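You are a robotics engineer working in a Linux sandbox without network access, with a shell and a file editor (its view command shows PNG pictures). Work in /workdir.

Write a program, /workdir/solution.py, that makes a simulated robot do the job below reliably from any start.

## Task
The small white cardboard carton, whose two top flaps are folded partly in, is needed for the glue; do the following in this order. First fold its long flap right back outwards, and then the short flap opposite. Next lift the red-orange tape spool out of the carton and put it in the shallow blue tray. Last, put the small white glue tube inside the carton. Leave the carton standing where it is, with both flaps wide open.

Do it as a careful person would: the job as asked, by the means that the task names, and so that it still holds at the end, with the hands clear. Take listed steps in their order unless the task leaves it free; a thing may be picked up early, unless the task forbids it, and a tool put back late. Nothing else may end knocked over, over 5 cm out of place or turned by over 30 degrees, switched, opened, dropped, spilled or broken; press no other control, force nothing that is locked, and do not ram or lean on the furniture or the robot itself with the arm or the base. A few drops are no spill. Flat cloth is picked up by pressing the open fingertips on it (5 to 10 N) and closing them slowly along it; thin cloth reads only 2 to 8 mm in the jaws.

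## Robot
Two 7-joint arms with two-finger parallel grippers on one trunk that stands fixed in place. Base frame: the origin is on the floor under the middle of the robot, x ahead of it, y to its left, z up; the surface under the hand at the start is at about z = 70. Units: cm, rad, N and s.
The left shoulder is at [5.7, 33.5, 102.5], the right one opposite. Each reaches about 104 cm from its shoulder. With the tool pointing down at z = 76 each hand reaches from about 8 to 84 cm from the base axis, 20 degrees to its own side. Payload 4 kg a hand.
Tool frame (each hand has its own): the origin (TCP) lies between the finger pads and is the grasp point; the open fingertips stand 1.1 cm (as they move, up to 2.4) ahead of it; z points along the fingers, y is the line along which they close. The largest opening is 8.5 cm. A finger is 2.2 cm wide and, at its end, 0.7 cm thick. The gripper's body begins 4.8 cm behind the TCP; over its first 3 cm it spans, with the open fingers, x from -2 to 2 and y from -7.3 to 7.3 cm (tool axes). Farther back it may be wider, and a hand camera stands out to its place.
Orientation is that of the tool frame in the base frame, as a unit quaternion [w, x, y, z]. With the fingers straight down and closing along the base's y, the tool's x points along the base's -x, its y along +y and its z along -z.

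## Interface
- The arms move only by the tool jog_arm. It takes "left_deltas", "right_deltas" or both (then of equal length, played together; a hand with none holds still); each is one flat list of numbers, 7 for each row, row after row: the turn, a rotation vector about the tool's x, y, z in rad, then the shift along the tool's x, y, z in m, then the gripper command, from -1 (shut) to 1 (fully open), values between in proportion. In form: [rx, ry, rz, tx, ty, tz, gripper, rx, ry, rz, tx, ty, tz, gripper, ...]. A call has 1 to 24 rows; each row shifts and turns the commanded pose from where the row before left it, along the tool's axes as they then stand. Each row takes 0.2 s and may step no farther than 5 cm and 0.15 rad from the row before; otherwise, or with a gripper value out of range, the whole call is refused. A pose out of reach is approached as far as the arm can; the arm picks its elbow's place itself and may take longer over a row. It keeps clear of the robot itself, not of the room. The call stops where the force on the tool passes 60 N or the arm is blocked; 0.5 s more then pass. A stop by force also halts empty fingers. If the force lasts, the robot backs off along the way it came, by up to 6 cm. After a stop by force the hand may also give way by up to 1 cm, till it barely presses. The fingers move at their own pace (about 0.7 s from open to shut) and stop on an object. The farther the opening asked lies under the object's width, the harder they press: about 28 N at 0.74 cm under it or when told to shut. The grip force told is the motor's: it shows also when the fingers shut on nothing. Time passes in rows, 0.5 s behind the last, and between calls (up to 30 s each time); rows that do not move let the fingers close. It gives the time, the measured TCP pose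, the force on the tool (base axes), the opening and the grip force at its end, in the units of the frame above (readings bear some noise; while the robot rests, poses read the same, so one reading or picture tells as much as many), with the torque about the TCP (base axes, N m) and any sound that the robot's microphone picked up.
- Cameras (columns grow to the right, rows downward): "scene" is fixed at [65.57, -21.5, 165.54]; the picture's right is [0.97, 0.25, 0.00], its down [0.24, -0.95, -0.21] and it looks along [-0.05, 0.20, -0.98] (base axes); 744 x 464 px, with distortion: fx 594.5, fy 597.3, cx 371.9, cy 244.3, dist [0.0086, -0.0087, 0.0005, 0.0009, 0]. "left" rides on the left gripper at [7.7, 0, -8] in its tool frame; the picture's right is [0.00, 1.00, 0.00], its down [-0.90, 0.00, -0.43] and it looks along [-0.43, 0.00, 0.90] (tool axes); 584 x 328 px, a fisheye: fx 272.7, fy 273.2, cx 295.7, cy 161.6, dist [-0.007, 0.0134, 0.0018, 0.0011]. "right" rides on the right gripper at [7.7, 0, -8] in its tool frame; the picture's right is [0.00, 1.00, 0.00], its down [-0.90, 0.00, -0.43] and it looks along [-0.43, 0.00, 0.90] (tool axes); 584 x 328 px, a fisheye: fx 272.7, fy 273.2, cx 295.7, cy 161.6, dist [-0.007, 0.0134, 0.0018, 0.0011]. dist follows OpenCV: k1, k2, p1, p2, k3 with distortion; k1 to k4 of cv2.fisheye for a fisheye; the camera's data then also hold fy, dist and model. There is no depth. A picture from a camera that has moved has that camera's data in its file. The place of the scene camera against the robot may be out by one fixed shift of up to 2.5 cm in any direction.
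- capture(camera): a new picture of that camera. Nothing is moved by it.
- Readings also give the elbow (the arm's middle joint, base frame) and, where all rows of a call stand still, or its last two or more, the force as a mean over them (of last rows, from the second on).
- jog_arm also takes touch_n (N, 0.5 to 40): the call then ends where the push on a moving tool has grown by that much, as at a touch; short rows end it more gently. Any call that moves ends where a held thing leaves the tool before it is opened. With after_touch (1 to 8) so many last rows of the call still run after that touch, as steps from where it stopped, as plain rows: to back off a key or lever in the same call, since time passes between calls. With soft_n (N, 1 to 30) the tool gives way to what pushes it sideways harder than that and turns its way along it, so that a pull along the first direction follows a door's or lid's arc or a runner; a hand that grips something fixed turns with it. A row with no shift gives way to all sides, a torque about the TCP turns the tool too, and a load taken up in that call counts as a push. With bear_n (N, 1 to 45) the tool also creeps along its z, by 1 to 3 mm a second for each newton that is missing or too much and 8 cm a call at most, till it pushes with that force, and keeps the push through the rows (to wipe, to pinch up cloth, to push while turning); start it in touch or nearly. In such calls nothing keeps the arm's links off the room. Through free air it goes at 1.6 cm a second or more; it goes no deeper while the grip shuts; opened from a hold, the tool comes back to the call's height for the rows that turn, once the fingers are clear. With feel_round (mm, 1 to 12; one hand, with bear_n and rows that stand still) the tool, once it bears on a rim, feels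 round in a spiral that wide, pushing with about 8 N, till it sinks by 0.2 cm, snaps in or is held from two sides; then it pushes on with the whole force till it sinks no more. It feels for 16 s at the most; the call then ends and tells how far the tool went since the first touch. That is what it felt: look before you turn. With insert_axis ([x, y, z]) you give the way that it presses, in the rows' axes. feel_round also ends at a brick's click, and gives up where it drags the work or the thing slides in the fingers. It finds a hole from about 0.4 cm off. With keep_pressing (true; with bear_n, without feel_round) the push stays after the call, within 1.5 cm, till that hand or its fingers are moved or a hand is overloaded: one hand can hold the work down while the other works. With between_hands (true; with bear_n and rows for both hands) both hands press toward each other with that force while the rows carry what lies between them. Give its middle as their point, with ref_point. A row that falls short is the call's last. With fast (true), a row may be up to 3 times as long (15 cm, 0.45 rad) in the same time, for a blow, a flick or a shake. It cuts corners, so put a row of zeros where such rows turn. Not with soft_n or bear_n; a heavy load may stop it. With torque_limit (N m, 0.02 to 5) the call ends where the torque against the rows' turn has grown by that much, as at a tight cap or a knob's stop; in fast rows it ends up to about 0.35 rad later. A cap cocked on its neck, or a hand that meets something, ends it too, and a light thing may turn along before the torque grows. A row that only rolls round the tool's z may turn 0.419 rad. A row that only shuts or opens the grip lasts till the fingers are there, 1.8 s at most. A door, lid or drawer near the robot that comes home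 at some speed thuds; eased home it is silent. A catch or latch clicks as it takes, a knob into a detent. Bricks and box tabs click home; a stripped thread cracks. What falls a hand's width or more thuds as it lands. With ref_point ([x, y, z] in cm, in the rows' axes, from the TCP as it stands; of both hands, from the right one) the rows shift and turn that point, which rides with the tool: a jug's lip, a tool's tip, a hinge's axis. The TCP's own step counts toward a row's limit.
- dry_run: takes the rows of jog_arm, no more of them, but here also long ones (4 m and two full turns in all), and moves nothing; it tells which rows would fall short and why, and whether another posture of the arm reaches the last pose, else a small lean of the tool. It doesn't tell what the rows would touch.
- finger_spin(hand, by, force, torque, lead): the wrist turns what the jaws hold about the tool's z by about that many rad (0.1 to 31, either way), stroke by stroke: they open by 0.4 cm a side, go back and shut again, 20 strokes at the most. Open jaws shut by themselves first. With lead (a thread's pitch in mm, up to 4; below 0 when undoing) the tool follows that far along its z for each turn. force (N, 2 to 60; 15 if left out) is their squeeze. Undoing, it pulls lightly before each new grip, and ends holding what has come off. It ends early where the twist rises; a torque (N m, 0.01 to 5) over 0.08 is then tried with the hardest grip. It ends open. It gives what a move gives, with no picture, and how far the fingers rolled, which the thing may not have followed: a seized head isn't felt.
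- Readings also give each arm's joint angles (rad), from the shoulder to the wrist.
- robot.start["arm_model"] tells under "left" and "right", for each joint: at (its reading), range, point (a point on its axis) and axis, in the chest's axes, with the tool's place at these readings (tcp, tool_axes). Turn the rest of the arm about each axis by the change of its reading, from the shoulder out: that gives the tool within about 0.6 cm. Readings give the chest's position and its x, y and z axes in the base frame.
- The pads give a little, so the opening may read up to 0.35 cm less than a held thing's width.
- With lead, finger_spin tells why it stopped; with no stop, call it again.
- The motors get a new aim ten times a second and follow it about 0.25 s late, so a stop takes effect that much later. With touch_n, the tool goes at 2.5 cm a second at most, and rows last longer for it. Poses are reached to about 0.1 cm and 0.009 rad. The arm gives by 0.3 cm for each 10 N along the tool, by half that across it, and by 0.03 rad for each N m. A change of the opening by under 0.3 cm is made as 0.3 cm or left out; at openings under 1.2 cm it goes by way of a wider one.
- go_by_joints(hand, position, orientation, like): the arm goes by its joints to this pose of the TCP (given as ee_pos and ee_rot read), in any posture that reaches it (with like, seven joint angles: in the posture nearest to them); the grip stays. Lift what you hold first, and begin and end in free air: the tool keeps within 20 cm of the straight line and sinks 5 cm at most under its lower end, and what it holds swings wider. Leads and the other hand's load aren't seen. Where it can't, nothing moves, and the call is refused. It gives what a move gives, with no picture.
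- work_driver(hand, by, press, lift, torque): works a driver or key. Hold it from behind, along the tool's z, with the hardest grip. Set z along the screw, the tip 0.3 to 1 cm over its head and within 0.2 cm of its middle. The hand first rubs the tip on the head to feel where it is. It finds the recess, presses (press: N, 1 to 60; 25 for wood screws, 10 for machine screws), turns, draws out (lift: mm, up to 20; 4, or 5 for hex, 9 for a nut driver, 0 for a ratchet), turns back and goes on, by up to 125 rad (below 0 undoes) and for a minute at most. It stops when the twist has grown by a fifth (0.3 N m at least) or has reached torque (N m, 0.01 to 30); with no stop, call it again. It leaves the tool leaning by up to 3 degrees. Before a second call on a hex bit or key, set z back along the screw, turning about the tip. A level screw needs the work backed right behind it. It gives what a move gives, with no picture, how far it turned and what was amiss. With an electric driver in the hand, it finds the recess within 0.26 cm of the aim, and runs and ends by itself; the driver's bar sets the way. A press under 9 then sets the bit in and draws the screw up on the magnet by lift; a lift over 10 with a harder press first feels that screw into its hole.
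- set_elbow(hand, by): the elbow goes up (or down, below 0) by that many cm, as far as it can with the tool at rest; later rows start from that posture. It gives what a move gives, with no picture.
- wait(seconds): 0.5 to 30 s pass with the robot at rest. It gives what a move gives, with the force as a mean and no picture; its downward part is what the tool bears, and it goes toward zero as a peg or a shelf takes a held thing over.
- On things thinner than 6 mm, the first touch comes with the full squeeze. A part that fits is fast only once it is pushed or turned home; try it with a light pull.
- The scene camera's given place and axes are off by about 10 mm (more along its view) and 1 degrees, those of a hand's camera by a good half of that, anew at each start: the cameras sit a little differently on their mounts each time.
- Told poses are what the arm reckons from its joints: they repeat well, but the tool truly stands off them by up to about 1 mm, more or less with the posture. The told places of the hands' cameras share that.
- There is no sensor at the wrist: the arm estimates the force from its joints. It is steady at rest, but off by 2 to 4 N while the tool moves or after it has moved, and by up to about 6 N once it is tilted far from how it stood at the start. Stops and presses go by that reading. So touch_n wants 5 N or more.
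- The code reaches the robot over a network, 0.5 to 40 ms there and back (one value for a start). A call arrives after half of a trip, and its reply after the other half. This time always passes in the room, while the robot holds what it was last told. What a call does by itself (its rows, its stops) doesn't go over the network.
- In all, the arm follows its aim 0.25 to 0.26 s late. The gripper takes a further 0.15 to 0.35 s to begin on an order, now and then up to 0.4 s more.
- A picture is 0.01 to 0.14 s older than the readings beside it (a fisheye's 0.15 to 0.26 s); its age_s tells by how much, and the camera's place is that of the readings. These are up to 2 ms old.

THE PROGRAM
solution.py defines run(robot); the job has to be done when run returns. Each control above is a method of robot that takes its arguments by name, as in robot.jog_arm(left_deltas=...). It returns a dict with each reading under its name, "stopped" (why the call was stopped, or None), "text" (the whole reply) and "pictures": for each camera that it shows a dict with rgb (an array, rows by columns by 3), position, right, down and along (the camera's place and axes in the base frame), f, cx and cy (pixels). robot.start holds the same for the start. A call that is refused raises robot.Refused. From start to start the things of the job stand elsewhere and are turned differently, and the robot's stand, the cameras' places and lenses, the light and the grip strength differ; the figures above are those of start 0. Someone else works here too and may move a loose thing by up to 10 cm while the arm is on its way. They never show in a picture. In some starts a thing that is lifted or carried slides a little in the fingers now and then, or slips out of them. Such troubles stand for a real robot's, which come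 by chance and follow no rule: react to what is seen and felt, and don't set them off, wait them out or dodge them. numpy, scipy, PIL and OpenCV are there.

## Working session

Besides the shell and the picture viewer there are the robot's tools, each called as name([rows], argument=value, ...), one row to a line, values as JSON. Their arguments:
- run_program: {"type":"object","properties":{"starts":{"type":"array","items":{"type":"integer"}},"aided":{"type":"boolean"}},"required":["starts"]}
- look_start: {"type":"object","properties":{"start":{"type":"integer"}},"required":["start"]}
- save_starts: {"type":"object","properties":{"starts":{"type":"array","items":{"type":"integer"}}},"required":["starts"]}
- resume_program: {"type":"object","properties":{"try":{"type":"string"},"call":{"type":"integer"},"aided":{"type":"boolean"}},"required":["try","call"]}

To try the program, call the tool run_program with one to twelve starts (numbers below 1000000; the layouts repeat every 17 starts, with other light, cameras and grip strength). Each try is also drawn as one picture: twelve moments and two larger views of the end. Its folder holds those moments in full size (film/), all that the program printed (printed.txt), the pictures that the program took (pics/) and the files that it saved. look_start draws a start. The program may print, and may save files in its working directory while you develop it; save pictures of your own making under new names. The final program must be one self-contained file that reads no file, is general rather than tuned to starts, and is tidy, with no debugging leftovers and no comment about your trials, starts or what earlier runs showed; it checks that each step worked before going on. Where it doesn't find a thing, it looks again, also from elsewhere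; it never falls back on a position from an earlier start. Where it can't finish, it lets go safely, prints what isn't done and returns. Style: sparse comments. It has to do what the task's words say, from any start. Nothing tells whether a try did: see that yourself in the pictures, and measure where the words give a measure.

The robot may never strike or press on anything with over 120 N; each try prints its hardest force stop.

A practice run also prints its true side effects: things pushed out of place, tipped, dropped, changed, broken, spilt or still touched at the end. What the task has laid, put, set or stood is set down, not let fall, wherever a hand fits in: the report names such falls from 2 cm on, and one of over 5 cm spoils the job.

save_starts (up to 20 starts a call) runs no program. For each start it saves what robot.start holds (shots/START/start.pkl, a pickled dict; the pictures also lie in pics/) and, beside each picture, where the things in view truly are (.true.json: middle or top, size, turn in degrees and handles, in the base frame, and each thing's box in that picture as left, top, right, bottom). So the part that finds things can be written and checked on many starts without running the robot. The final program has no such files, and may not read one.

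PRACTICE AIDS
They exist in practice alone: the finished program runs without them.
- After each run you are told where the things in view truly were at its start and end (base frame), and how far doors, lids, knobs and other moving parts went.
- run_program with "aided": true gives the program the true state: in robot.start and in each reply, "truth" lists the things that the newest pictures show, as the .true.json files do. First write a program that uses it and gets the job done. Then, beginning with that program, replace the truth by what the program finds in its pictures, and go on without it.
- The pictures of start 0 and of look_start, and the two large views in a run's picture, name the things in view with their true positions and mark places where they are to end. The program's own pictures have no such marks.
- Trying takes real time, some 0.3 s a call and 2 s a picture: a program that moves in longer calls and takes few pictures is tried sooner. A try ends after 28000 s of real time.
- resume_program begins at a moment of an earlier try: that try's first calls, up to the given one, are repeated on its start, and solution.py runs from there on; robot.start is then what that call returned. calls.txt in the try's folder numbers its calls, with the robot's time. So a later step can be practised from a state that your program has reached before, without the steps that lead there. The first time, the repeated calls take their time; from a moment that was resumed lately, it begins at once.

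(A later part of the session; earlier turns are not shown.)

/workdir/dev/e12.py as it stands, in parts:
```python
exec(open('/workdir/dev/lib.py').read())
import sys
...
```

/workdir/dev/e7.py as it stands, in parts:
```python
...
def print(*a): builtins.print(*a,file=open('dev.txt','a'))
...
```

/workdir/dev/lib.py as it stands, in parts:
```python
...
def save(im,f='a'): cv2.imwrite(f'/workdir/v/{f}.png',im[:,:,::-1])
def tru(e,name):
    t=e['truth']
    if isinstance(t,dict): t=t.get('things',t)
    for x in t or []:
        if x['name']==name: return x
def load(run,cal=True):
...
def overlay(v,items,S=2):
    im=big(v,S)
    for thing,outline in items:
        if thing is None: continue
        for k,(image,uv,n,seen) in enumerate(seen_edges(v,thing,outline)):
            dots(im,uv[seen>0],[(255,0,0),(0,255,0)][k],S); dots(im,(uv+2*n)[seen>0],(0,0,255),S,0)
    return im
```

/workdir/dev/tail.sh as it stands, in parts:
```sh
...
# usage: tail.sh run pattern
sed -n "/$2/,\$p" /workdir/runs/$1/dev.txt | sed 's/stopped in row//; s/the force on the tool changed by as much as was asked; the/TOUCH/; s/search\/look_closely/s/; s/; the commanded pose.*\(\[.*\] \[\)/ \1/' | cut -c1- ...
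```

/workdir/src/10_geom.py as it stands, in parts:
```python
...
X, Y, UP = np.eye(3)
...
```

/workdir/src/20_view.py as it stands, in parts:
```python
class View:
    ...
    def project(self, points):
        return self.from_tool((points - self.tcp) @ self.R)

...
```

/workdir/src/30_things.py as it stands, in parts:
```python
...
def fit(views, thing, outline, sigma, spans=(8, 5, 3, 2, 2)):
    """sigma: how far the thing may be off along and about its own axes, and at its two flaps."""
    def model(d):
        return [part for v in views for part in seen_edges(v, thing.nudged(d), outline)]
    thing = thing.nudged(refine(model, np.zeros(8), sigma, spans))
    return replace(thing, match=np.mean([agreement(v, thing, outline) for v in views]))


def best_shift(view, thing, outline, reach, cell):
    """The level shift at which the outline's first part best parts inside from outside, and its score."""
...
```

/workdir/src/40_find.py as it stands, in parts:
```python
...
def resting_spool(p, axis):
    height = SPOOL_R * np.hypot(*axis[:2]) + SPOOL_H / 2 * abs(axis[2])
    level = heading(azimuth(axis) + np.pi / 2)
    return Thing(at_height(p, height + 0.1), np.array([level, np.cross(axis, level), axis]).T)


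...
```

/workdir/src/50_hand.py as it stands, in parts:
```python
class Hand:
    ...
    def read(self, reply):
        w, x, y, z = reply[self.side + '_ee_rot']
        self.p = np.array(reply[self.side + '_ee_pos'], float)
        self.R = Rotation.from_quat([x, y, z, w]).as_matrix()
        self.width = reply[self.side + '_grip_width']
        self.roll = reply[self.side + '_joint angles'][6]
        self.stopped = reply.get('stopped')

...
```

run_program(starts=[2,3,4,5,7,9,10,12,13,14,16,17], aided=true)

```text
start 2: the program ran to its end; ended at 255 s after 190 calls; force stops 0; side effects: none; picture: runs/053_start2/film.png
truly, at the start (base frame, cm): white box lid middle [73.0, -4.3, 76.8], turned to 125.0 degrees (shut 175.0, open 0.0); white box flap middle [73.0, -6.4, 75.9], turned to -125.0 degrees (shut -170.0, open 0.0); orange tape spool middle [73.0, -5.0, 71.4], turned -90.0 degrees; board tray top [73.2, -33.8, 70.2], turned 113.0 degrees; white glue tube middle [57.3, 21.2, 70.5], turned -19.0 degrees; white card box middle [73.0, -5.0, 72.1], turned 0.0 degrees; blue board tray middle [73.2, -33.8, 71.2], turned 113.0 degrees; empty red can middle [81.6, 40.4, 76.8], turned -132.0 degrees
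truly, at the end (base frame, cm): white box lid middle [73.0, 0.6, 74.3], turned to 3.6 degrees (shut 175.0, open 0.0); white box flap middle [73.0, -9.5, 74.2], turned to -2.3 degrees (shut -170.0, open 0.0); orange tape spool middle [72.0, -33.1, 71.5], turned 159.0 degrees; board tray top [73.2, -33.8, 70.2], turned 113.0 degrees; white glue tube middle [57.3, 21.2, 70.5], turned -19.0 degrees; white card box middle [73.0, -5.0, 72.1], turned 0.0 degrees; grey scrap tray middle [56.3, -70.2, 71.2], turned -90.0 degrees; blue board tray middle [73.2, -33.8, 71.2], turned 113.0 degrees; steel alcohol dish middle [68.2, -65.2, 71.6], turned -90.0 degrees
truly, parts that move: white box lid turns from 175 (shut) to 0 (open) degrees: 125 at the start, 3.6 to 125 on the way, 3.6 at the end; white box flap turns from -170 (shut) to 0 (open) degrees: -125 at the start, -125 to -2.3 on the way, -2.3 at the end; pliers handle turns from 0 (shut) to 38 (open) degrees: 0 at the start, 0 to 0 on the way, 0 at the end; foil tape tail turns from 0 (shut) to 100 (open) degrees: -0.2 at the start, -0.2 to -0.2 on the way, -0.2 at the end; foil tape tail turns from 0 (shut) to 100 (open) degrees: -0.2 at the start, -0.2 to -0.2 on the way, -0.2 at the end; foil tape tail turns from 0 (shut) to 100 (open) degrees: 0.2 at the start, 0.2 to 0.2 on the way, 0.2 at the end; curved tweezers arm turns from 0 (shut) to 4 (open) degrees: -0 at the start, -0 to -0 on the way, -0 at the end
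Stopped: harness end. Not done: putting the glue tube in the carton; checking that both flaps are still wide open.

start 3: the program ran to its end; ended at 268 s after 188 calls; force stops 0; side effects: none; picture: runs/053_start3/film.png
truly, at the start (base frame, cm): white box lid middle [73.0, 0.7, 76.8], turned to 125.0 degrees (shut 175.0, open 0.0); white box flap middle [73.0, -1.4, 75.9], turned to -125.0 degrees (shut -170.0, open 0.0); orange tape spool middle [73.0, 0.0, 71.4], turned -90.0 degrees; board tray top [70.4, -19.2, 70.2], turned -171.0 degrees; white glue tube middle [73.1, 27.2, 70.5], turned 59.0 degrees; white card box middle [73.0, 0.0, 72.1], turned 0.0 degrees; blue board tray middle [70.4, -19.2, 71.2], turned -171.0 degrees
truly, at the end (base frame, cm): white box lid middle [73.0, 5.6, 74.4], turned to 4.7 degrees (shut 175.0, open 0.0); white box flap middle [73.0, -4.6, 74.3], turned to -4.9 degrees (shut -170.0, open 0.0); orange tape spool middle [69.1, -20.2, 71.5], turned -149.0 degrees; board tray top [70.4, -19.2, 70.2], turned -171.0 degrees; white glue tube middle [73.1, 27.2, 70.5], turned 59.0 degrees; white card box middle [73.0, -0.1, 72.1], turned 0.0 degrees; grey scrap tray middle [56.3, -65.2, 71.2], turned -90.0 degrees; steel alcohol dish middle [68.2, -60.2, 71.6], turned -90.0 degrees
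truly, parts that move: white box lid turns from 175 (shut) to 0 (open) degrees: 125 at the start, 4.7 to 125 on the way, 4.7 at the end; white box flap turns from -170 (shut) to 0 (open) degrees: -125 at the start, -125 to -4.9 on the way, -4.9 at the end; pliers handle turns from 0 (shut) to 38 (open) degrees: 0 at the start, 0 to 0 on the way, 0 at the end
Stopped: harness end. Not done: putting the glue tube in the carton; checking that both flaps are still wide open.

start 4: the program ran to its end; ended at 277 s after 194 calls; force stops 0; side effects: none; picture: runs/053_start4/film.png
truly, at the start (base frame, cm): white box lid middle [73.0, 0.7, 76.8], turned to 125.0 degrees (shut 175.0, open 0.0); white box flap middle [73.0, -1.4, 75.9], turned to -125.0 degrees (shut -170.0, open 0.0); orange tape spool middle [73.0, 0.0, 71.4], turned -90.0 degrees; board tray top [58.5, -13.9, 70.2], turned 175.0 degrees; white glue tube middle [57.9, 40.6, 70.5], turned 124.0 degrees; white card box middle [73.0, 0.0, 72.1], turned 0.0 degrees; blue board tray middle [58.5, -13.9, 71.2], turned 175.0 degrees
truly, at the end (base frame, cm): white box lid middle [73.1, 5.6, 74.3], turned to 2.5 degrees (shut 175.0, open 0.0); white box flap middle [73.1, -4.6, 74.2], turned to -2.4 degrees (shut -170.0, open 0.0); orange tape spool middle [56.3, -15.1, 71.5], turned 1.0 degrees; board tray top [58.5, -13.9, 70.2], turned 175.0 degrees; white glue tube middle [57.9, 40.6, 70.5], turned 124.0 degrees; white card box middle [73.1, -0.1, 72.1], turned 0.0 degrees; grey scrap tray middle [56.3, -65.2, 71.2], turned -90.0 degrees; steel alcohol dish middle [68.2, -60.2, 71.6], turned -90.0 degrees; blue board tray middle [58.5, -13.9, 71.2], turned 175.0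 degrees
truly, parts that move: white box lid turns from 175 (shut) to 0 (open) degrees: 125 at the start, 2.5 to 125 on the way, 2.5 at the end; white box flap turns from -170 (shut) to 0 (open) degrees: -125 at the start, -125 to -2.4 on the way, -2.4 at the end
Stopped: harness end. Not done: putting the glue tube in the carton; checking that both flaps are still wide open.

start 5: the program ran to its end; ended at 255 s after 175 calls; force stops 0; side effects: none; picture: runs/053_start5/film.png
truly, at the start (base frame, cm): white box lid middle [73.0, 5.7, 76.8], turned to 125.0 degrees (shut 175.0, open 0.0); white box flap middle [73.0, 3.6, 75.9], turned to -125.0 degrees (shut -170.0, open 0.0); orange tape spool middle [73.0, 5.0, 71.4], turned -90.0 degrees; board tray top [74.2, -18.8, 70.2], turned 60.0 degrees; white glue tube middle [60.6, 45.9, 70.5], turned -52.0 degrees; white card box middle [73.0, 5.0, 72.1], turned 0.0 degrees; blue board tray middle [74.2, -18.8, 71.2], turned 60.0 degrees; empty red can middle [81.6, 50.4, 76.8], turned -132.0 degrees; white backlight panel middle [91.7, 37.6, 71.3], turned -128.0 degrees
truly, at the end (base frame, cm): white box lid middle [73.0, 10.5, 74.2], turned to 1.2 degrees (shut 175.0, open 0.0); white box flap middle [73.1, 0.3, 74.1], turned to -0.3 degrees (shut -170.0, open 0.0); orange tape spool middle [72.4, -18.4, 71.5], turned 24.0 degrees; board tray top [74.2, -18.8, 70.2], turned 60.0 degrees; white glue tube middle [60.6, 45.9, 70.5], turned -52.0 degrees; white card box middle [73.1, 4.9, 72.1], turned 0.0 degrees; grey scrap tray middle [56.3, -60.2, 71.2], turned -90.0 degrees; steel alcohol dish middle [68.2, -55.2, 71.6], turned -90.0 degrees; sponge middle [68.0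, -65.8, 71.6]
truly, parts that move: white box lid turns from 175 (shut) to 0 (open) degrees: 125 at the start, 1.2 to 125 on the way, 1.2 at the end; white box flap turns from -170 (shut) to 0 (open) degrees: -125 at the start, -125 to -0.3 on the way, -0.3 at the end; pliers handle turns from 0 (shut) to 38 (open) degrees: 0 at the start, 0 to 0 on the way, 0 at the end; foil tape tail turns from 0 (shut) to 100 (open) degrees: -0.2 at the start, -0.2 to -0.2 on the way, -0.2 at the end; foil tape tail turns from 0 (shut) to 100 (open) degrees: -0.2 at the start, -0.2 to -0.2 on the way, -0.2 at the end; foil tape tail turns from 0 (shut) to 100 (open) degrees: 0.2 at the start, 0.2 to 0.2 on the way, 0.2 at the end; curved tweezers arm turns from 0 (shut) to 4 (open) degrees: -0 at the start, -0 to -0 on the way, -0 at the end; far board catch slides from 0 (shut) to 1 (open) mm: -0 at the start, -0 to -0 on the way, -0 at the end
Stopped: harness end. Not done: putting the glue tube in the carton; checking that both flaps are still wide open.

start 7: the program ran to its end; ended at 258 s after 191 calls; force stops 0; side effects: tape spool tipped; picture: runs/053_start7/film.png
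truly, at the start (base frame, cm): white box lid middle [73.0, 5.7, 76.8], turned to 125.0 degrees (shut 175.0, open 0.0); white box flap middle [73.0, 3.6, 75.9], turned to -125.0 degrees (shut -170.0, open 0.0); orange tape spool middle [73.0, 5.0, 71.4], turned -90.0 degrees; board tray top [65.6, -12.0, 70.2], turned 95.0 degrees; white glue tube middle [66.1, 6.1, 70.5], turned 74.0 degrees; white card box middle [73.0, 5.0, 72.1], turned 0.0 degrees; blue board tray middle [65.6, -12.0, 71.2], turned 95.0 degrees; empty red can middle [81.6, 50.4, 76.8], turned -132.0 degrees
truly, at the end (base frame, cm): white box lid middle [73.1, 10.5, 74.3], turned to 2.8 degrees (shut 175.0, open 0.0); white box flap middle [73.1, 0.4, 74.2], turned to -3.0 degrees (shut -170.0, open 0.0); orange tape spool middle [63.9, -13.1, 71.5], turned 141.0 degrees; board tray top [65.6, -12.0, 70.2], turned 95.0 degrees; white glue tube middle [66.1, 6.1, 70.5], turned 74.0 degrees; white card box middle [73.1, 4.9, 72.1], turned 0.0 degrees; grey scrap tray middle [56.3, -60.2, 71.2], turned -90.0 degrees; steel alcohol dish middle [68.2, -55.2, 71.6], turned -90.0 degrees; sponge middle [68.0, -65.8, 71.6]
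truly, parts that move: white box lid turns from 175 (shut) to 0 (open) degrees: 125 at the start, 2.8 to 125 on the way, 2.8 at the end; white box flap turns from -170 (shut) to 0 (open) degrees: -125 at the start, -125 to -3 on the way, -3 at the end; pliers handle turns from 0 (shut) to 38 (open) degrees: 0 at the start, 0 to 0 on the way, 0 at the end
Stopped: harness end. Not done: putting the glue tube in the carton; checking that both flaps are still wide open.

start 9: the program ran to its end; ended at 141 s after 94 calls; force stops 0; side effects: tape spool tipped; picture: runs/053_start9/film.png
truly, at the start (base frame, cm): white box lid middle [68.0, -4.3, 76.8], turned to 125.0 degrees (shut 175.0, open 0.0); white box flap middle [68.0, -6.4, 75.9], turned to -125.0 degrees (shut -170.0, open 0.0); orange tape spool middle [68.0, -5.0, 71.4], turned -90.0 degrees; board tray top [52.5, -31.1, 70.2], turned 122.0 degrees; white glue tube middle [49.8, 25.6, 70.5], turned -15.0 degrees; white card box middle [68.0, -5.0, 72.1], turned 0.0 degrees; blue board tray middle [52.5, -31.1, 71.2], turned 122.0 degrees; empty red can middle [76.6, 40.4, 76.8], turned -132.0 degrees
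truly, at the end (base frame, cm): white box lid middle [68.0, 0.6, 74.3], turned to 2.3 degrees (shut 175.0, open 0.0); white box flap middle [68.0, -9.6, 74.2], turned to -1.6 degrees (shut -170.0, open 0.0); orange tape spool middle [52.2, -31.0, 72.3], turned -89.0 degrees; board tray top [52.5, -31.1, 70.2], turned 122.0 degrees; white glue tube middle [49.8, 25.6, 70.5], turned -15.0 degrees; white card box middle [68.0, -5.1, 72.1], turned 0.0 degrees; blue board tray middle [52.5, -31.1, 71.2], turned 122.0 degrees; grey scrap tray middle [51.3, -70.2, 71.2], turned -90.0 degrees; empty red can middle [76.6, 40.4, 76.8], turned -132.0 degrees; steel alcohol dish middle [63.2, -65.2, 71.6], turned -90.0 degrees
truly, parts that move: white box lid turns from 175 (shut) to 0 (open) degrees: 125 at the start, 2.3 to 125 on the way, 2.3 at the end; white box flap turns from -170 (shut) to 0 (open) degrees: -125 at the start, -125 to -1.6 on the way, -1.6 at the end
Stopped: the right hand cannot carry its load to [ 51. -31.  79.]. Not done: putting the glue tube in the carton; checking that both flaps are still wide open.

start 10: the program ran to its end; ended at 270 s after 189 calls; force stops 0; side effects: none; picture: runs/053_start10/film.png
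truly, at the start (base frame, cm): white box lid middle [73.0, 0.7, 76.8], turned to 125.0 degrees (shut 175.0, open 0.0); white box flap middle [73.0, -1.4, 75.9], turned to -125.0 degrees (shut -170.0, open 0.0); orange tape spool middle [73.0, 0.0, 71.4], turned -90.0 degrees; board tray top [65.7, -31.3, 70.2], turned 131.0 degrees; white glue tube middle [62.6, 6.4, 70.5], turned -134.0 degrees; white card box middle [73.0, 0.0, 72.1], turned 0.0 degrees; blue board tray middle [65.7, -31.3, 71.2], turned 131.0 degrees; steel alcohol dish middle [68.2, -60.2, 71.6], turned -90.0 degrees; narrow charger lead tip middle [84.3, -44.3, 70.3], turned 179.0 degrees; grey scrap tray middle [56.3, -65.2, 71.2], turned -90.0 degrees; wide charger lead tip middle [90.9, -41.8, 70.3], turned 135.0 degrees
truly, at the end (base frame, cm): white box lid middle [73.0, 5.6, 74.3], turned to 2.5 degrees (shut 175.0, open 0.0); white box flap middle [73.0, -4.6, 74.2], turned to -2.2 degrees (shut -170.0, open 0.0); orange tape spool middle [64.4, -31.5, 71.5], turned -159.0 degrees; board tray top [65.7, -31.3, 70.2], turned 131.0 degrees; white glue tube middle [62.6, 6.4, 70.5], turned -134.0 degrees; white card box middle [73.0, 0.0, 72.1], turned 0.0 degrees; blue board tray middle [65.7, -31.3, 71.2], turned 131.0 degrees; grey scrap tray middle [56.3, -65.2, 71.2], turned -90.0 degrees; steel alcohol dish middle [68.2, -60.2, 71.6], turned -90.0 degrees
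truly, parts that move: white box lid turns from 175 (shut) to 0 (open) degrees: 125 at the start, 2.5 to 125 on the way, 2.5 at the end; white box flap turns from -170 (shut) to 0 (open) degrees: -125 at the start, -125 to -2.2 on the way, -2.2 at the end; pliers handle turns from 0 (shut) to 38 (open) degrees: 0 at the start, 0 to 0 on the way, 0 at the end
Stopped: harness end. Not done: putting the glue tube in the carton; checking that both flaps are still wide open.

start 12: the program ran to its end; ended at 268 s after 171 calls; force stops 0; side effects: tape spool tipped; picture: runs/053_start12/film.png
truly, at the start (base frame, cm): white box lid middle [73.0, -4.3, 76.8], turned to 125.0 degrees (shut 175.0, open 0.0); white box flap middle [73.0, -6.4, 75.9], turned to -125.0 degrees (shut -170.0, open 0.0); orange tape spool middle [73.0, -5.0, 71.4], turned -90.0 degrees; board tray top [61.7, -48.3, 70.2], turned -71.0 degrees; white glue tube middle [67.4, 7.0, 70.5], turned 15.0 degrees; white card box middle [73.0, -5.0, 72.1], turned 0.0 degrees; blue board tray middle [61.7, -48.3, 71.2], turned -71.0 degrees; empty red can middle [81.6, 40.4, 76.8], turned -132.0 degrees
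truly, at the end (base frame, cm): white box lid middle [72.9, 0.6, 74.3], turned to 2.1 degrees (shut 175.0, open 0.0); white box flap middle [73.0, -9.5, 74.3], turned to -4.0 degrees (shut -170.0, open 0.0); orange tape spool middle [60.6, -48.6, 72.3], turned -101.0 degrees; board tray top [61.7, -48.3, 70.2], turned -71.0 degrees; white glue tube middle [67.4, 7.0, 70.5], turned 15.0 degrees; white card box middle [73.0, -5.0, 72.1], turned 0.0 degrees; blue board tray middle [61.7, -48.3, 71.2], turned -71.0 degrees; grey scrap tray middle [56.3, -70.2, 71.2], turned -90.0 degrees; steel alcohol dish middle [68.2, -65.2, 71.6], turned -90.0 degrees
truly, parts that move: white box lid turns from 175 (shut) to 0 (open) degrees: 125 at the start, 2.1 to 125 on the way, 2.1 at the end; white box flap turns from -170 (shut) to 0 (open) degrees: -125 at the start, -125 to -4 on the way, -4 at the end; pliers handle turns from 0 (shut) to 38 (open) degrees: 0 at the start, 0 to 0 on the way, 0 at the end
Stopped: the right hand cannot get to [ 60. -48.  80.]. Not done: putting the glue tube in the carton; checking that both flaps are still wide open.

start 13: the program ran to its end; ended at 317 s after 229 calls; force stops 0; side effects: tape spool tipped; picture: runs/053_start13/film.png
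truly, at the start (base frame, cm): white box lid middle [78.0, 5.7, 76.8], turned to 125.0 degrees (shut 175.0, open 0.0); white box flap middle [78.0, 3.6, 75.9], turned to -125.0 degrees (shut -170.0, open 0.0); orange tape spool middle [78.0, 5.0, 71.4], turned -90.0 degrees; board tray top [77.5, -15.7, 70.2], turned 97.0 degrees; white glue tube middle [69.5, 22.2, 70.5], turned -62.0 degrees; white card box middle [78.0, 5.0, 72.1], turned 0.0 degrees; blue board tray middle [77.5, -15.7, 71.2], turned 97.0 degrees
truly, at the end (base frame, cm): white box lid middle [78.0, 10.7, 74.3], turned to 2.2 degrees (shut 175.0, open 0.0); white box flap middle [78.0, 0.5, 74.3], turned to -3.7 degrees (shut -170.0, open 0.0); orange tape spool middle [76.2, -15.9, 71.5], turned 137.0 degrees; board tray top [77.5, -15.7, 70.2], turned 97.0 degrees; white glue tube middle [69.5, 22.2, 70.5], turned -62.0 degrees; white card box middle [78.0, 5.0, 72.1], turned 0.0 degrees; grey scrap tray middle [61.3, -60.2, 71.2], turned -90.0 degrees; steel alcohol dish middle [73.2, -55.2, 71.6], turned -90.0 degrees
truly, parts that move: white box lid turns from 175 (shut) to 0 (open) degrees: 125 at the start, 2.2 to 125 on the way, 2.2 at the end; white box flap turns from -170 (shut) to 0 (open) degrees: -125 at the start, -125 to -3.7 on the way, -3.7 at the end; pliers handle turns from 0 (shut) to 38 (open) degrees: 0 at the start, 0 to 0 on the way, 0 at the end; foil tape tail turns from 0 (shut) to 100 (open) degrees: -0.2 at the start, -0.2 to -0.2 on the way, -0.2 at the end; foil tape tail turns from 0 (shut) to 100 (open) degrees: 0.2 at the start, 0.2 to 0.2 on the way, 0.2 at the end; curved tweezers arm turns from 0 (shut) to 4 (open) degrees: -0 at the start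, -0 to -0 on the way, -0 at the end; foil tape tail turns from 0 (shut) to 100 (open) degrees: -0.2 at the start, -0.2 to -0.2 on the way, -0.2 at the end
Stopped: harness end. Not done: putting the glue tube in the carton; checking that both flaps are still wide open.

start 14: the program ran to its end; ended at 198 s after 118 calls; force stops 0; side effects: tape spool tipped; picture: runs/053_start14/film.png
truly, at the start (base frame, cm): white box lid middle [73.0, -4.3, 76.8], turned to 125.0 degrees (shut 175.0, open 0.0); white box flap middle [73.0, -6.4, 75.9], turned to -125.0 degrees (shut -170.0, open 0.0); orange tape spool middle [73.0, -5.0, 71.4], turned -90.0 degrees; board tray top [59.9, -42.7, 70.2], turned -48.0 degrees; white glue tube middle [57.9, 20.5, 70.5], turned -38.0 degrees; white card box middle [73.0, -5.0, 72.1], turned 0.0 degrees; blue board tray middle [59.9, -42.7, 71.2], turned -48.0 degrees; empty red can middle [81.6, 40.4, 76.8], turned -132.0 degrees
truly, at the end (base frame, cm): white box lid middle [72.9, 0.6, 74.3], turned to 2.8 degrees (shut 175.0, open 0.0); white box flap middle [72.9, -9.5, 74.2], turned to -0.9 degrees (shut -170.0, open 0.0); orange tape spool middle [59.3, -42.1, 72.3], turned -100.0 degrees; board tray top [59.9, -42.7, 70.2], turned -48.0 degrees; white glue tube middle [57.9, 20.5, 70.5], turned -38.0 degrees; white card box middle [72.9, -5.0, 72.1], turned 0.0 degrees; blue board tray middle [59.9, -42.7, 71.2], turned -48.0 degrees; grey scrap tray middle [56.3, -70.2, 71.2], turned -90.0 degrees; steel alcohol dish middle [68.2, -65.2, 71.6], turned -90.0 degrees
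truly, parts that move: white box lid turns from 175 (shut) to 0 (open) degrees: 125 at the start, 2.8 to 125 on the way, 2.8 at the end; white box flap turns from -170 (shut) to 0 (open) degrees: -125 at the start, -125 to -0.9 on the way, -0.9 at the end; pliers handle turns from 0 (shut) to 38 (open) degrees: 0 at the start, 0 to 0 on the way, 0 at the end; foil tape tail turns from 0 (shut) to 100 (open) degrees: -0.2 at the start, -0.2 to -0.2 on the way, -0.2 at the end; foil tape tail turns from 0 (shut) to 100 (open) degrees: -0.2 at the start, -0.2 to -0.2 on the way, -0.2 at the end; foil tape tail turns from 0 (shut) to 100 (open) degrees: 0.2 at the start, 0.2 to 0.2 on the way, 0.2 at the end; curved tweezers arm turns from 0 (shut) to 4 (open) degrees: -0 at the start, -0 to -0 on the way, -0 at the end
Stopped: the right hand cannot get to [ 58. -42.  80.]. Not done: putting the glue tube in the carton; checking that both flaps are still wide open.

start 16: the program ran to its end; ended at 158 s after 103 calls; force stops 0; side effects: tape spool tipped; picture: runs/053_start16/film.png
truly, at the start (base frame, cm): white box lid middle [68.0, -4.3, 76.8], turned to 125.0 degrees (shut 175.0, open 0.0); white box flap middle [68.0, -6.4, 75.9], turned to -125.0 degrees (shut -170.0, open 0.0); orange tape spool middle [68.0, -5.0, 71.4], turned -90.0 degrees; board tray top [52.7, -38.1, 70.2], turned -142.0 degrees; white glue tube middle [54.8, 36.7, 70.5], turned 91.0 degrees; white card box middle [68.0, -5.0, 72.1], turned 0.0 degrees; blue board tray middle [52.7, -38.1, 71.2], turned -142.0 degrees; empty red can middle [76.6, 40.4, 76.8], turned -132.0 degrees
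truly, at the end (base frame, cm): white box lid middle [68.0, 0.6, 74.2], turned to 1.7 degrees (shut 175.0, open 0.0); white box flap middle [68.1, -9.5, 74.2], turned to -1.3 degrees (shut -170.0, open 0.0); orange tape spool middle [52.4, -38.5, 72.3], turned -100.0 degrees; board tray top [52.7, -38.1, 70.2], turned -142.0 degrees; white glue tube middle [54.8, 36.7, 70.5], turned 91.0 degrees; white card box middle [68.1, -5.0, 72.1], turned 0.0 degrees; blue board tray middle [52.7, -38.1, 71.2], turned -142.0 degrees; grey scrap tray middle [51.3, -70.2, 71.2], turned -90.0 degrees; empty red can middle [76.6, 40.4, 76.8], turned -132.0 degrees; steel alcohol dish middle [63.2, -65.2, 71.6], turned -90.0 degrees
truly, parts that move: white box lid turns from 175 (shut) to 0 (open) degrees: 125 at the start, 1.7 to 125 on the way, 1.7 at the end; white box flap turns from -170 (shut) to 0 (open) degrees: -125 at the start, -125 to -1.3 on the way, -1.3 at the end; pliers handle turns from 0 (shut) to 38 (open) degrees: 0 at the start, 0 to 0 on the way, 0 at the end
Stopped: the right hand cannot carry its load to [ 51. -38.  79.]. Not done: putting the glue tube in the carton; checking that both flaps are still wide open.

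start 17: the program ran to its end; ended at 308 s after 230 calls; force stops 0; side effects: tape spool tipped; picture: runs/053_start17/film.png
truly, at the start (base frame, cm): white box lid middle [73.0, -4.3, 76.8], turned to 125.0 degrees (shut 175.0, open 0.0); white box flap middle [73.0, -6.4, 75.9], turned to -125.0 degrees (shut -170.0, open 0.0); orange tape spool middle [73.0, -5.0, 71.4], turned -90.0 degrees; board tray top [71.9, -19.3, 70.2], turned 15.0 degrees; white glue tube middle [66.3, 31.3, 70.5], turned -103.0 degrees; white card box middle [73.0, -5.0, 72.1], turned 0.0 degrees
truly, at the end (base frame, cm): white box lid middle [73.0, 0.6, 74.1], turned to -0.0 degrees (shut 175.0, open 0.0); white box flap middle [73.1, -9.5, 74.2], turned to -2.0 degrees (shut -170.0, open 0.0); orange tape spool middle [70.4, -19.1, 71.5], turned 172.0 degrees; board tray top [71.9, -19.3, 70.2], turned 15.0 degrees; white glue tube middle [66.3, 31.3, 70.5], turned -103.0 degrees; white card box middle [73.0, -5.0, 72.1], turned 0.0 degrees; grey scrap tray middle [56.3, -70.2, 71.2], turned -90.0 degrees; steel alcohol dish middle [68.2, -65.2, 71.6], turned -90.0 degrees
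truly, parts that move: white box lid turns from 175 (shut) to 0 (open) degrees: 125 at the start, -0 to 125 on the way, -0 at the end; white box flap turns from -170 (shut) to 0 (open) degrees: -125 at the start, -125 to -2 on the way, -2 at the end; pliers handle turns from 0 (shut) to 38 (open) degrees: 0 at the start, 0 to 0 on the way, 0 at the end; foil tape tail turns from 0 (shut) to 100 (open) degrees: -0.2 at the start, -0.2 to -0.2 on the way, -0.2 at the end; foil tape tail turns from 0 (shut) to 100 (open) degrees: -0.2 at the start, -0.2 to -0.2 on the way, -0.2 at the end; foil tape tail turns from 0 (shut) to 100 (open) degrees: 0.2 at the start, 0.2 to 0.2 on the way, 0.2 at the end; curved tweezers arm turns from 0 (shut) to 4 (open) degrees: -0 at the start, -0 to -0 on the way, -0 at the end
Stopped: harness end. Not done: putting the glue tube in the carton; checking that both flaps are still wide open.
```

```bash
cd /workdir; for s in 2 3 4 5 7 10 12 13 14 17; do echo "$s: $(cat runs/053_start$s/face.txt 2>/dev/null| tr '\n' ';')"; done; for s in 9 12 14; do echo == $s; grep "STOP\|grip 3.69\|grip 5" runs/053_start$s/dev.txt | tail -7 | cut -c1-235; done; python3 - <<'E'
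import pickle,numpy as np
np.set_printoptions(precision=2,suppress=True)
for s in (12,14,9):
    log=pickle.load(open(f'/workdir/runs/053_start{s}/log.pkl','rb'))
    for e in log[-4:]:
        r=e['reply']; print(s,e['tag'][-30:],np.array(r['right_joint angles']),np.array(r['right_elbow']),np.array(r['right_ee_pos']))
E
```

```text
2: before 0 after 180 looks 11 16 21;before 180 after 180 looks 22 27 29;before 180 after 180 looks 22 27 32;before 180 after 0 looks 22 27 38;
3: before 0 after 180 looks 11 16 23;before 180 after 0 looks 24 29 34;
4: before 0 after 180 looks 11 16 23;before 180 after 180 looks 24 29 31;before 180 after 0 looks 24 29 37;
5: before 0 after 180 looks 11 16 21;before 180 after 0 looks 22 27 32;
7: before 0 after 180 looks 11 16 21;before 180 after 180 looks 22 27 29;before 180 after 180 looks 22 27 32;before 180 after 180 looks 22 27 35;before 180 after 180 looks 22 27 38;before 180 after 180 looks 22 27 41;
10: before 0 after 180 looks 11 16 23;before 180 after 0 looks 24 29 36;
12: before 0 after 180 looks 11 16 21;
13: before 0 after 0 looks 11 16 21;before 0 after 0 looks 11 16 24;before 0 after 0 looks 11 16 28;before 0 after 0 looks 11 16 31;before 0 after 0 looks 11 16 34;before 0 after 180 looks 36 41 46;
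14: 
17: before 0 after 0 looks 11 16 18;before 0 after 0 looks 11 16 21;before 0 after 0 looks 11 16 24;before 0 after 0 looks 11 16 27;before 0 after 0 looks 11 16 30;before 0 after 0 looks 32 37 39;before 0 after 0 looks 32 37 42;before 0 after 180 looks 32 37 48;
== 9
   STOP call 49 move_spool/spool_to_tray stopped in row 9 (right hand): the force on the tool changed by as much as was asked; the  [41.99 42.02 98.13] [ 52.95 -31.04  73.5 ]
     grip 5.430000000000001 -> 5.49 [ 52.94 -31.04  73.49] lean 0
     grip 5.3 -> 5.29 [ 52.6  -34.28  79.75] lean 20
     grip 3.6999999999999997 -> 4.4 [ 52.89 -32.    73.27] lean 20
     grip 3.6999999999999997 -> 4.4 [ 51.29 -31.32  79.1 ] lean 45
   STOP call 90 stand_clear stopped in row 19 (right hand): the force on the tool changed by as much as was asked; the [41.99 42.01 98.13] [ 51.57 -31.18  74.27]
     grip 5.0 -> 5.01 [ 51.57 -31.17  74.28] lean 46
== 12
   STOP call 98 move_spool/spool_to_tray stopped in row 9 (right hand): the force on the tool changed by as much as was asked; the  [41.87 41.78 97.9 ] [ 59.86 -47.99  73.96]
     grip 5.57 -> 5.55 [ 59.86 -47.99  73.95] lean 55
   STOP call 107 move_spool/lay_flat/poke stopped in row 11 (right hand): the force on the tool changed by as much as was asked; the [41.87 41.78 97.9 ] [ 59.7 -47.6  76.8]
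     grip 5.3 -> 5.32 [ 59.69 -44.13  79.85] lean 20
     grip 3.6999999999999997 -> 4.45 [ 59.45 -46.7   73.27] lean 20
   STOP call 156 move_spool/spool_to_tray stopped in row 9 (right hand): the force on the tool changed by as much as was asked; the  [41.87 41.78 97.9 ] [ 59.93 -48.05  73.83]
     grip 5.65 -> 5.62 [ 59.93 -48.05  73.84] lean 55
== 14
   STOP call 49 move_spool/spool_to_tray stopped in row 9 (right hand): the force on the tool changed by as much as was asked; the  [41.92 41.89 98.11] [ 60.47 -42.49  73.55]
     grip 5.44 -> 5.48 [ 60.47 -42.49  73.55] lean 0
     grip 5.3 -> 5.31 [ 60.42 -39.28  79.87] lean 20
     grip 3.6999999999999997 -> 4.24 [ 60.48 -41.69  73.34] lean 20
   STOP call 99 move_spool/spool_to_tray stopped in row 8 (right hand): the force on the tool changed by as much as was asked; the  [41.92 41.89 98.11] [ 58.36 -42.73  74.19]
     grip 5.44 -> 5.48 [ 58.35 -42.72  74.19] lean 55
12 move_spool/stray_spool [-0.29  0.92 -0.5   1.46  0.87  1.08  0.91] [ 37.71 -43.11 128.28] [ 59.68 -44.13  79.85]
12 move_spool/spool_to_tray [ 0.25  1.05  0.73  2.33  0.3  -1.12 -0.7 ] [ 41.68 -24.5  123.  ] [ 59.97 -48.11  79.31]
12 move_spool/spool_to_tray [ 0.25  1.09  0.72  2.49  0.26 -1.32 -0.66] [ 42.49 -24.21 121.5 ] [ 55.02 -46.62  79.24]
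12 cate_spool/search/look_closely [ 0.13  0.9   0.83  1.3   2.48 -1.21 -2.69] [ 39.08 -29.41 128.21] [ 61.58 -48.49  85.98]
14 move_spool/stray_spool [-0.04  0.86 -0.21  1.47  0.63  0.96  1.07] [ 37.79 -34.91 129.99] [ 60.42 -39.27  79.87]
14 move_spool/spool_to_tray [ 0.12  0.96  0.42  2.41  0.16 -1.17 -0.37] [ 40.5  -29.4  126.39] [ 58.37 -42.78  79.39]
14 move_spool/spool_to_tray [-1.02  1.9  -1.5   2.53 -0.34 -1.79  1.69] [ 26.1  -67.61  89.5 ] [ 53.4  -41.76  79.33]
14 cate_spool/search/look_closely [-0.74  1.39 -1.72  1.37 -1.72 -1.75  2.3 ] [ 35.5  -61.79 110.7 ] [ 59.93 -42.98  86.  ]
9  [ 0.04  0.78  0.    1.8   0.01  0.56 -0.01] [ 35.72 -32.2  132.3 ] [ 52.28 -31.03  74.69]
9  [ 0.22  0.79  0.26  1.8  -0.34  0.59 -0.76] [ 35.5  -27.01 131.9 ] [ 52.59 -30.47  74.73]
9  [-0.04  0.8   0.09  1.89 -0.98  0.51 -1.08] [ 36.08 -34.61 131.89] [ 55.1  -26.71  75.02]
9 move_spool/stray_spool [-0.13  0.72  0.18  1.78 -0.67  0.81 -0.92] [ 33.6  -37.3  133.89] [ 52.6  -34.28  79.75]
```

```bash
cd /workdir; for s in 7 17 13; do echo == $s; grep "STOP.*left the\|grip 3.69\|find_spool.*tilt [1-9]" runs/053_start$s/dev.txt | sed 's/move_spool\///; s/; the commanded.*\] \[/ [/; s/3.6999999999999997/3.7/' | cut -c1-135 | head -21; done
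```

```text
== 7
     grip 3.7 -> 4.39 [ 64.8  -11.41  73.34] lean 20
     find_spool [ 64.94 -12.66  72.38] yaw -70 tilt 89 m 0.96
     find_spool [ 62.39 -12.41  72.62] yaw -93 tilt 46 m 0.65
     find_spool [ 62.23 -12.76  72.6 ] yaw -143 tilt 45 m 0.83
     find_spool [ 62.24 -12.76  72.6 ] yaw -145 tilt 47 m 0.82
     find_spool [ 62.21 -12.77  72.59] yaw -145 tilt 48 m 0.82
     find_spool [ 62.28 -12.68  72.6 ] yaw -129 tilt 49 m 0.73
== 17
     find_spool [ 70.45 -19.07  72.62] yaw -128 tilt 44 m 0.76
     grip 3.7 -> 4.48 [ 71.35 -19.06  73.34] lean 20
   STOP call 99 spool_to_tray/carry stopped in row 3 (right hand): the held thing left the tool [ 71.34 -19.01  78.8 ]
     grip 3.7 -> 3.75 [ 71.35 -19.    78.8 ] lean 20
     grip 3.7 -> 4.29 [ 72.2  -20.27  73.31] lean 20
   STOP call 120 spool_to_tray/carry stopped in row 3 (right hand): the held thing left the tool [ 72.23 -20.19  78.83]
     grip 3.7 -> 3.67 [ 72.23 -20.2   78.83] lean 20
     find_spool [ 71.27 -20.43  72.59] yaw -128 tilt 49 m 0.69
     find_spool [ 71.53 -20.11  72.25] yaw -111 tilt 17 m 0.65
     find_spool [ 71.53 -19.8   72.63] yaw -111 tilt 46 m 0.79
     find_spool [ 71.54 -20.09  72.25] yaw -111 tilt 18 m 0.68
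     grip 3.7 -> 4.35 [ 72.31 -21.53  73.34] lean 20
     find_spool [ 71.26 -18.88  72.29] yaw -79 tilt 89 m 0.93
== 13
     find_spool [ 77.11 -15.59  72.22] yaw -149 tilt 33 m 1.00
     grip 3.7 -> 4.48 [ 77.54 -15.36  74.29] lean 0
     find_spool [ 75.28 -15.48  72.61] yaw -149 tilt 44 m 0.57
     find_spool [ 76.97 -15.9   72.31] yaw 50 tilt 10 m 0.90
     find_spool [ 77.49 -15.92  72.24] yaw -90 tilt 31 m 0.95
     grip 3.7 -> 4.28 [ 77.57 -16.2   74.26] lean 1
     find_spool [ 76.84 -15.52  72.34] yaw 70 tilt 11 m 0.97
     find_spool [ 76.88 -15.5   72.35] yaw 69 tilt 11 m 1.00
     find_spool [ 76.83 -15.5   72.34] yaw 70 tilt 11 m 0.97
     find_spool [ 76.85 -15.53  72.34] yaw 70 tilt 11 m 0.97
     find_spool [ 76.86 -15.54  72.34] yaw 70 tilt 11 m 1.00
     grip 3.7 -> 4.48 [ 77.59 -16.65  74.29] lean 20
     find_spool [ 76.92 -15.78  72.35] yaw -77 tilt 89 m 0.94
```

```bash
cd /workdir; grep -A1 "^LOOK" runs/053_start7/dev.txt | grep -v "^--" | paste - - | sed 's/locate_spool.search.//' | cut -c1-175 | sed -n '17,22p;28,33p'; cat > dev/e13.py <<'E'
exec(open('/workdir/dev/lib.py').read())
import sys
tiles=[]
for run,ks in (('053_start7',(27,28,29,30)),('053_start17',(16,17,23,24)),('053_start13',(16,17,24,25))):
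    C=load(run)
    for k in ks:
        v=C[k]; t=tru(v.e,'orange tape spool'); p=np.array(t['centre'])
        s=resting_spool(p,UP); f=fit([v],best_shift(v,s,spool_outline,2.4,.2)[1],spool_outline,[1,1,.05,0,0,0,0,0],(5,3,2,2))
        print(run,k,p,t['tilt'],f.p,round(f.match,2),v.mount-v.told)
        im=overlay(v,[(f,spool_outline)],3); x,y=(3*v.project(p)).astype(int)
        c=np.pad(im,((200,200),(200,200),(0,0)))[y+200-160:y+200+160,x+200-190:x+200+190].copy(); cv2.putText(c,f'{run} {k}',(3,14),0,.5,(255,255,0),1); tiles.append(c)
save(np.vstack([np.hstack(tiles[i:i+4]) for i in range(0,len(tiles),4)]))
E
python3 dev/e13.py
```

```text
LOOK 19 call 107 158.2 right look_closely [ 65.58 -12.04  85.97]	     find_spool [ 64.94 -12.66  72.38] yaw -70 tilt 89 m 0.96
LOOK 20 call 116 172.1 right look_closely [ 64.95 -12.72  86.03]	     find_spool [ 64.01 -13.17  71.4 ] yaw 90 tilt 0 m 1.00
LOOK 21 call 119 174.6 right look_closely [ 65.48 -11.98  86.  ]	     find_spool [ 64.01 -13.16  71.39] yaw 90 tilt 0 m 1.00
LOOK 22 call 124 184.6 right  [ 67.6  -16.33  75.04]	LOOK 23 call 128 189.2 right  [ 63.85 -13.86  74.68]
LOOK 24 call 132 193.5 right  [ 63.37 -13.45  74.72]	LOOK 25 call 136 197.7 right  [ 63.57 -12.8   74.73]
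LOOK 26 call 140 202.6 right  [64.92 -8.51 74.97]	LOOK 27 call 147 215.9 right move_spool/stray_spool [ 60.85 -12.26  79.84]
     find_spool [ 63.86 -13.09  71.39] yaw 90 tilt 0 m 1.00	LOOK 33 call 165 233.5 right move_spool/stray_spool [ 60.79 -12.15  79.78]
     find_spool [ 62.24 -12.76  72.6 ] yaw -145 tilt 47 m 0.82	LOOK 34 call 168 236.0 right look_closely [ 63.85 -13.03  86.01]
     find_spool [ 63.85 -13.06  71.39] yaw 90 tilt 0 m 0.99	LOOK 35 call 171 238.4 right look_closely [ 65.43 -12.    86.02]
     find_spool [ 63.81 -13.09  71.39] yaw 90 tilt 0 m 1.00	LOOK 36 call 174 241.2 right move_spool/stray_spool [ 60.73 -12.18  79.82]
     find_spool [ 62.21 -12.77  72.59] yaw -145 tilt 48 m 0.82	LOOK 37 call 177 243.8 right look_closely [ 63.79 -13.08  86.  ]
     find_spool [ 63.81 -13.06  71.38] yaw 90 tilt 0 m 0.98	LOOK 38 call 180 246.2 right look_closely [ 65.5  -12.06  85.95]
053_start7 27 [ 63.9 -13.1  71.5] 180 [ 63.767 -13.024  71.387] 0.52 [-0.14   0.459  0.576  0.005  0.003  0.008]
053_start7 28 [ 63.9 -13.1  71.5] 180 [ 63.87  -13.058  71.393] 0.99 [-0.178  0.435  0.593  0.003  0.003  0.008]
053_start7 29 [ 63.9 -13.1  71.5] 180 [ 63.821 -13.05   71.387] 1.0 [-0.16   0.46   0.547  0.003  0.005  0.007]
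053_start7 30 [ 63.9 -13.1  71.5] 180 [ 63.806 -13.008  71.39 ] 0.52 [-0.159  0.451  0.576  0.003  0.004  0.006]
053_start17 16 [ 72.1 -19.6  71.5] 0 [ 71.949 -19.518  71.41 ] 0.51 [ 0.063 -0.508  0.144 -0.013 -0.008 -0.006]
053_start17 17 [ 72.1 -19.6  71.5] 0 [ 71.963 -19.509  71.397] 0.99 [ 0.062 -0.486  0.097 -0.009 -0.008 -0.005]
053_start17 23 [ 72.6 -20.8  71.5] 0 [ 72.726 -20.93   71.402] 1.0 [ 0.008 -0.626  0.112 -0.012 -0.009 -0.006]
053_start17 24 [ 72.6 -20.8  71.5] 0 [ 72.719 -20.922  71.402] 1.0 [ 0.028 -0.616  0.142 -0.012 -0.009 -0.006]
053_start13 16 [ 77.4 -15.3  71.5] 0 [ 76.443 -15.23   71.4  ] 0.21 [-0.135 -0.117  0.699 -0.003 -0.    -0.004]
053_start13 17 [ 77.4 -15.3  71.5] 0 [ 77.293 -15.33   71.392] 0.57 [-0.142 -0.114  0.727 -0.002 -0.001 -0.005]
053_start13 24 [ 77.5 -16.3  71.5] 0 [ 77.428 -16.211  71.397] 0.55 [-0.122 -0.121  0.692 -0.004 -0.001 -0.006]
053_start13 25 [ 77.5 -16.3  71.5] 0 [ 77.621 -16.249  71.408] 0.81 [-0.033 -0.27   0.73  -0.003 -0.001 -0.005]
```

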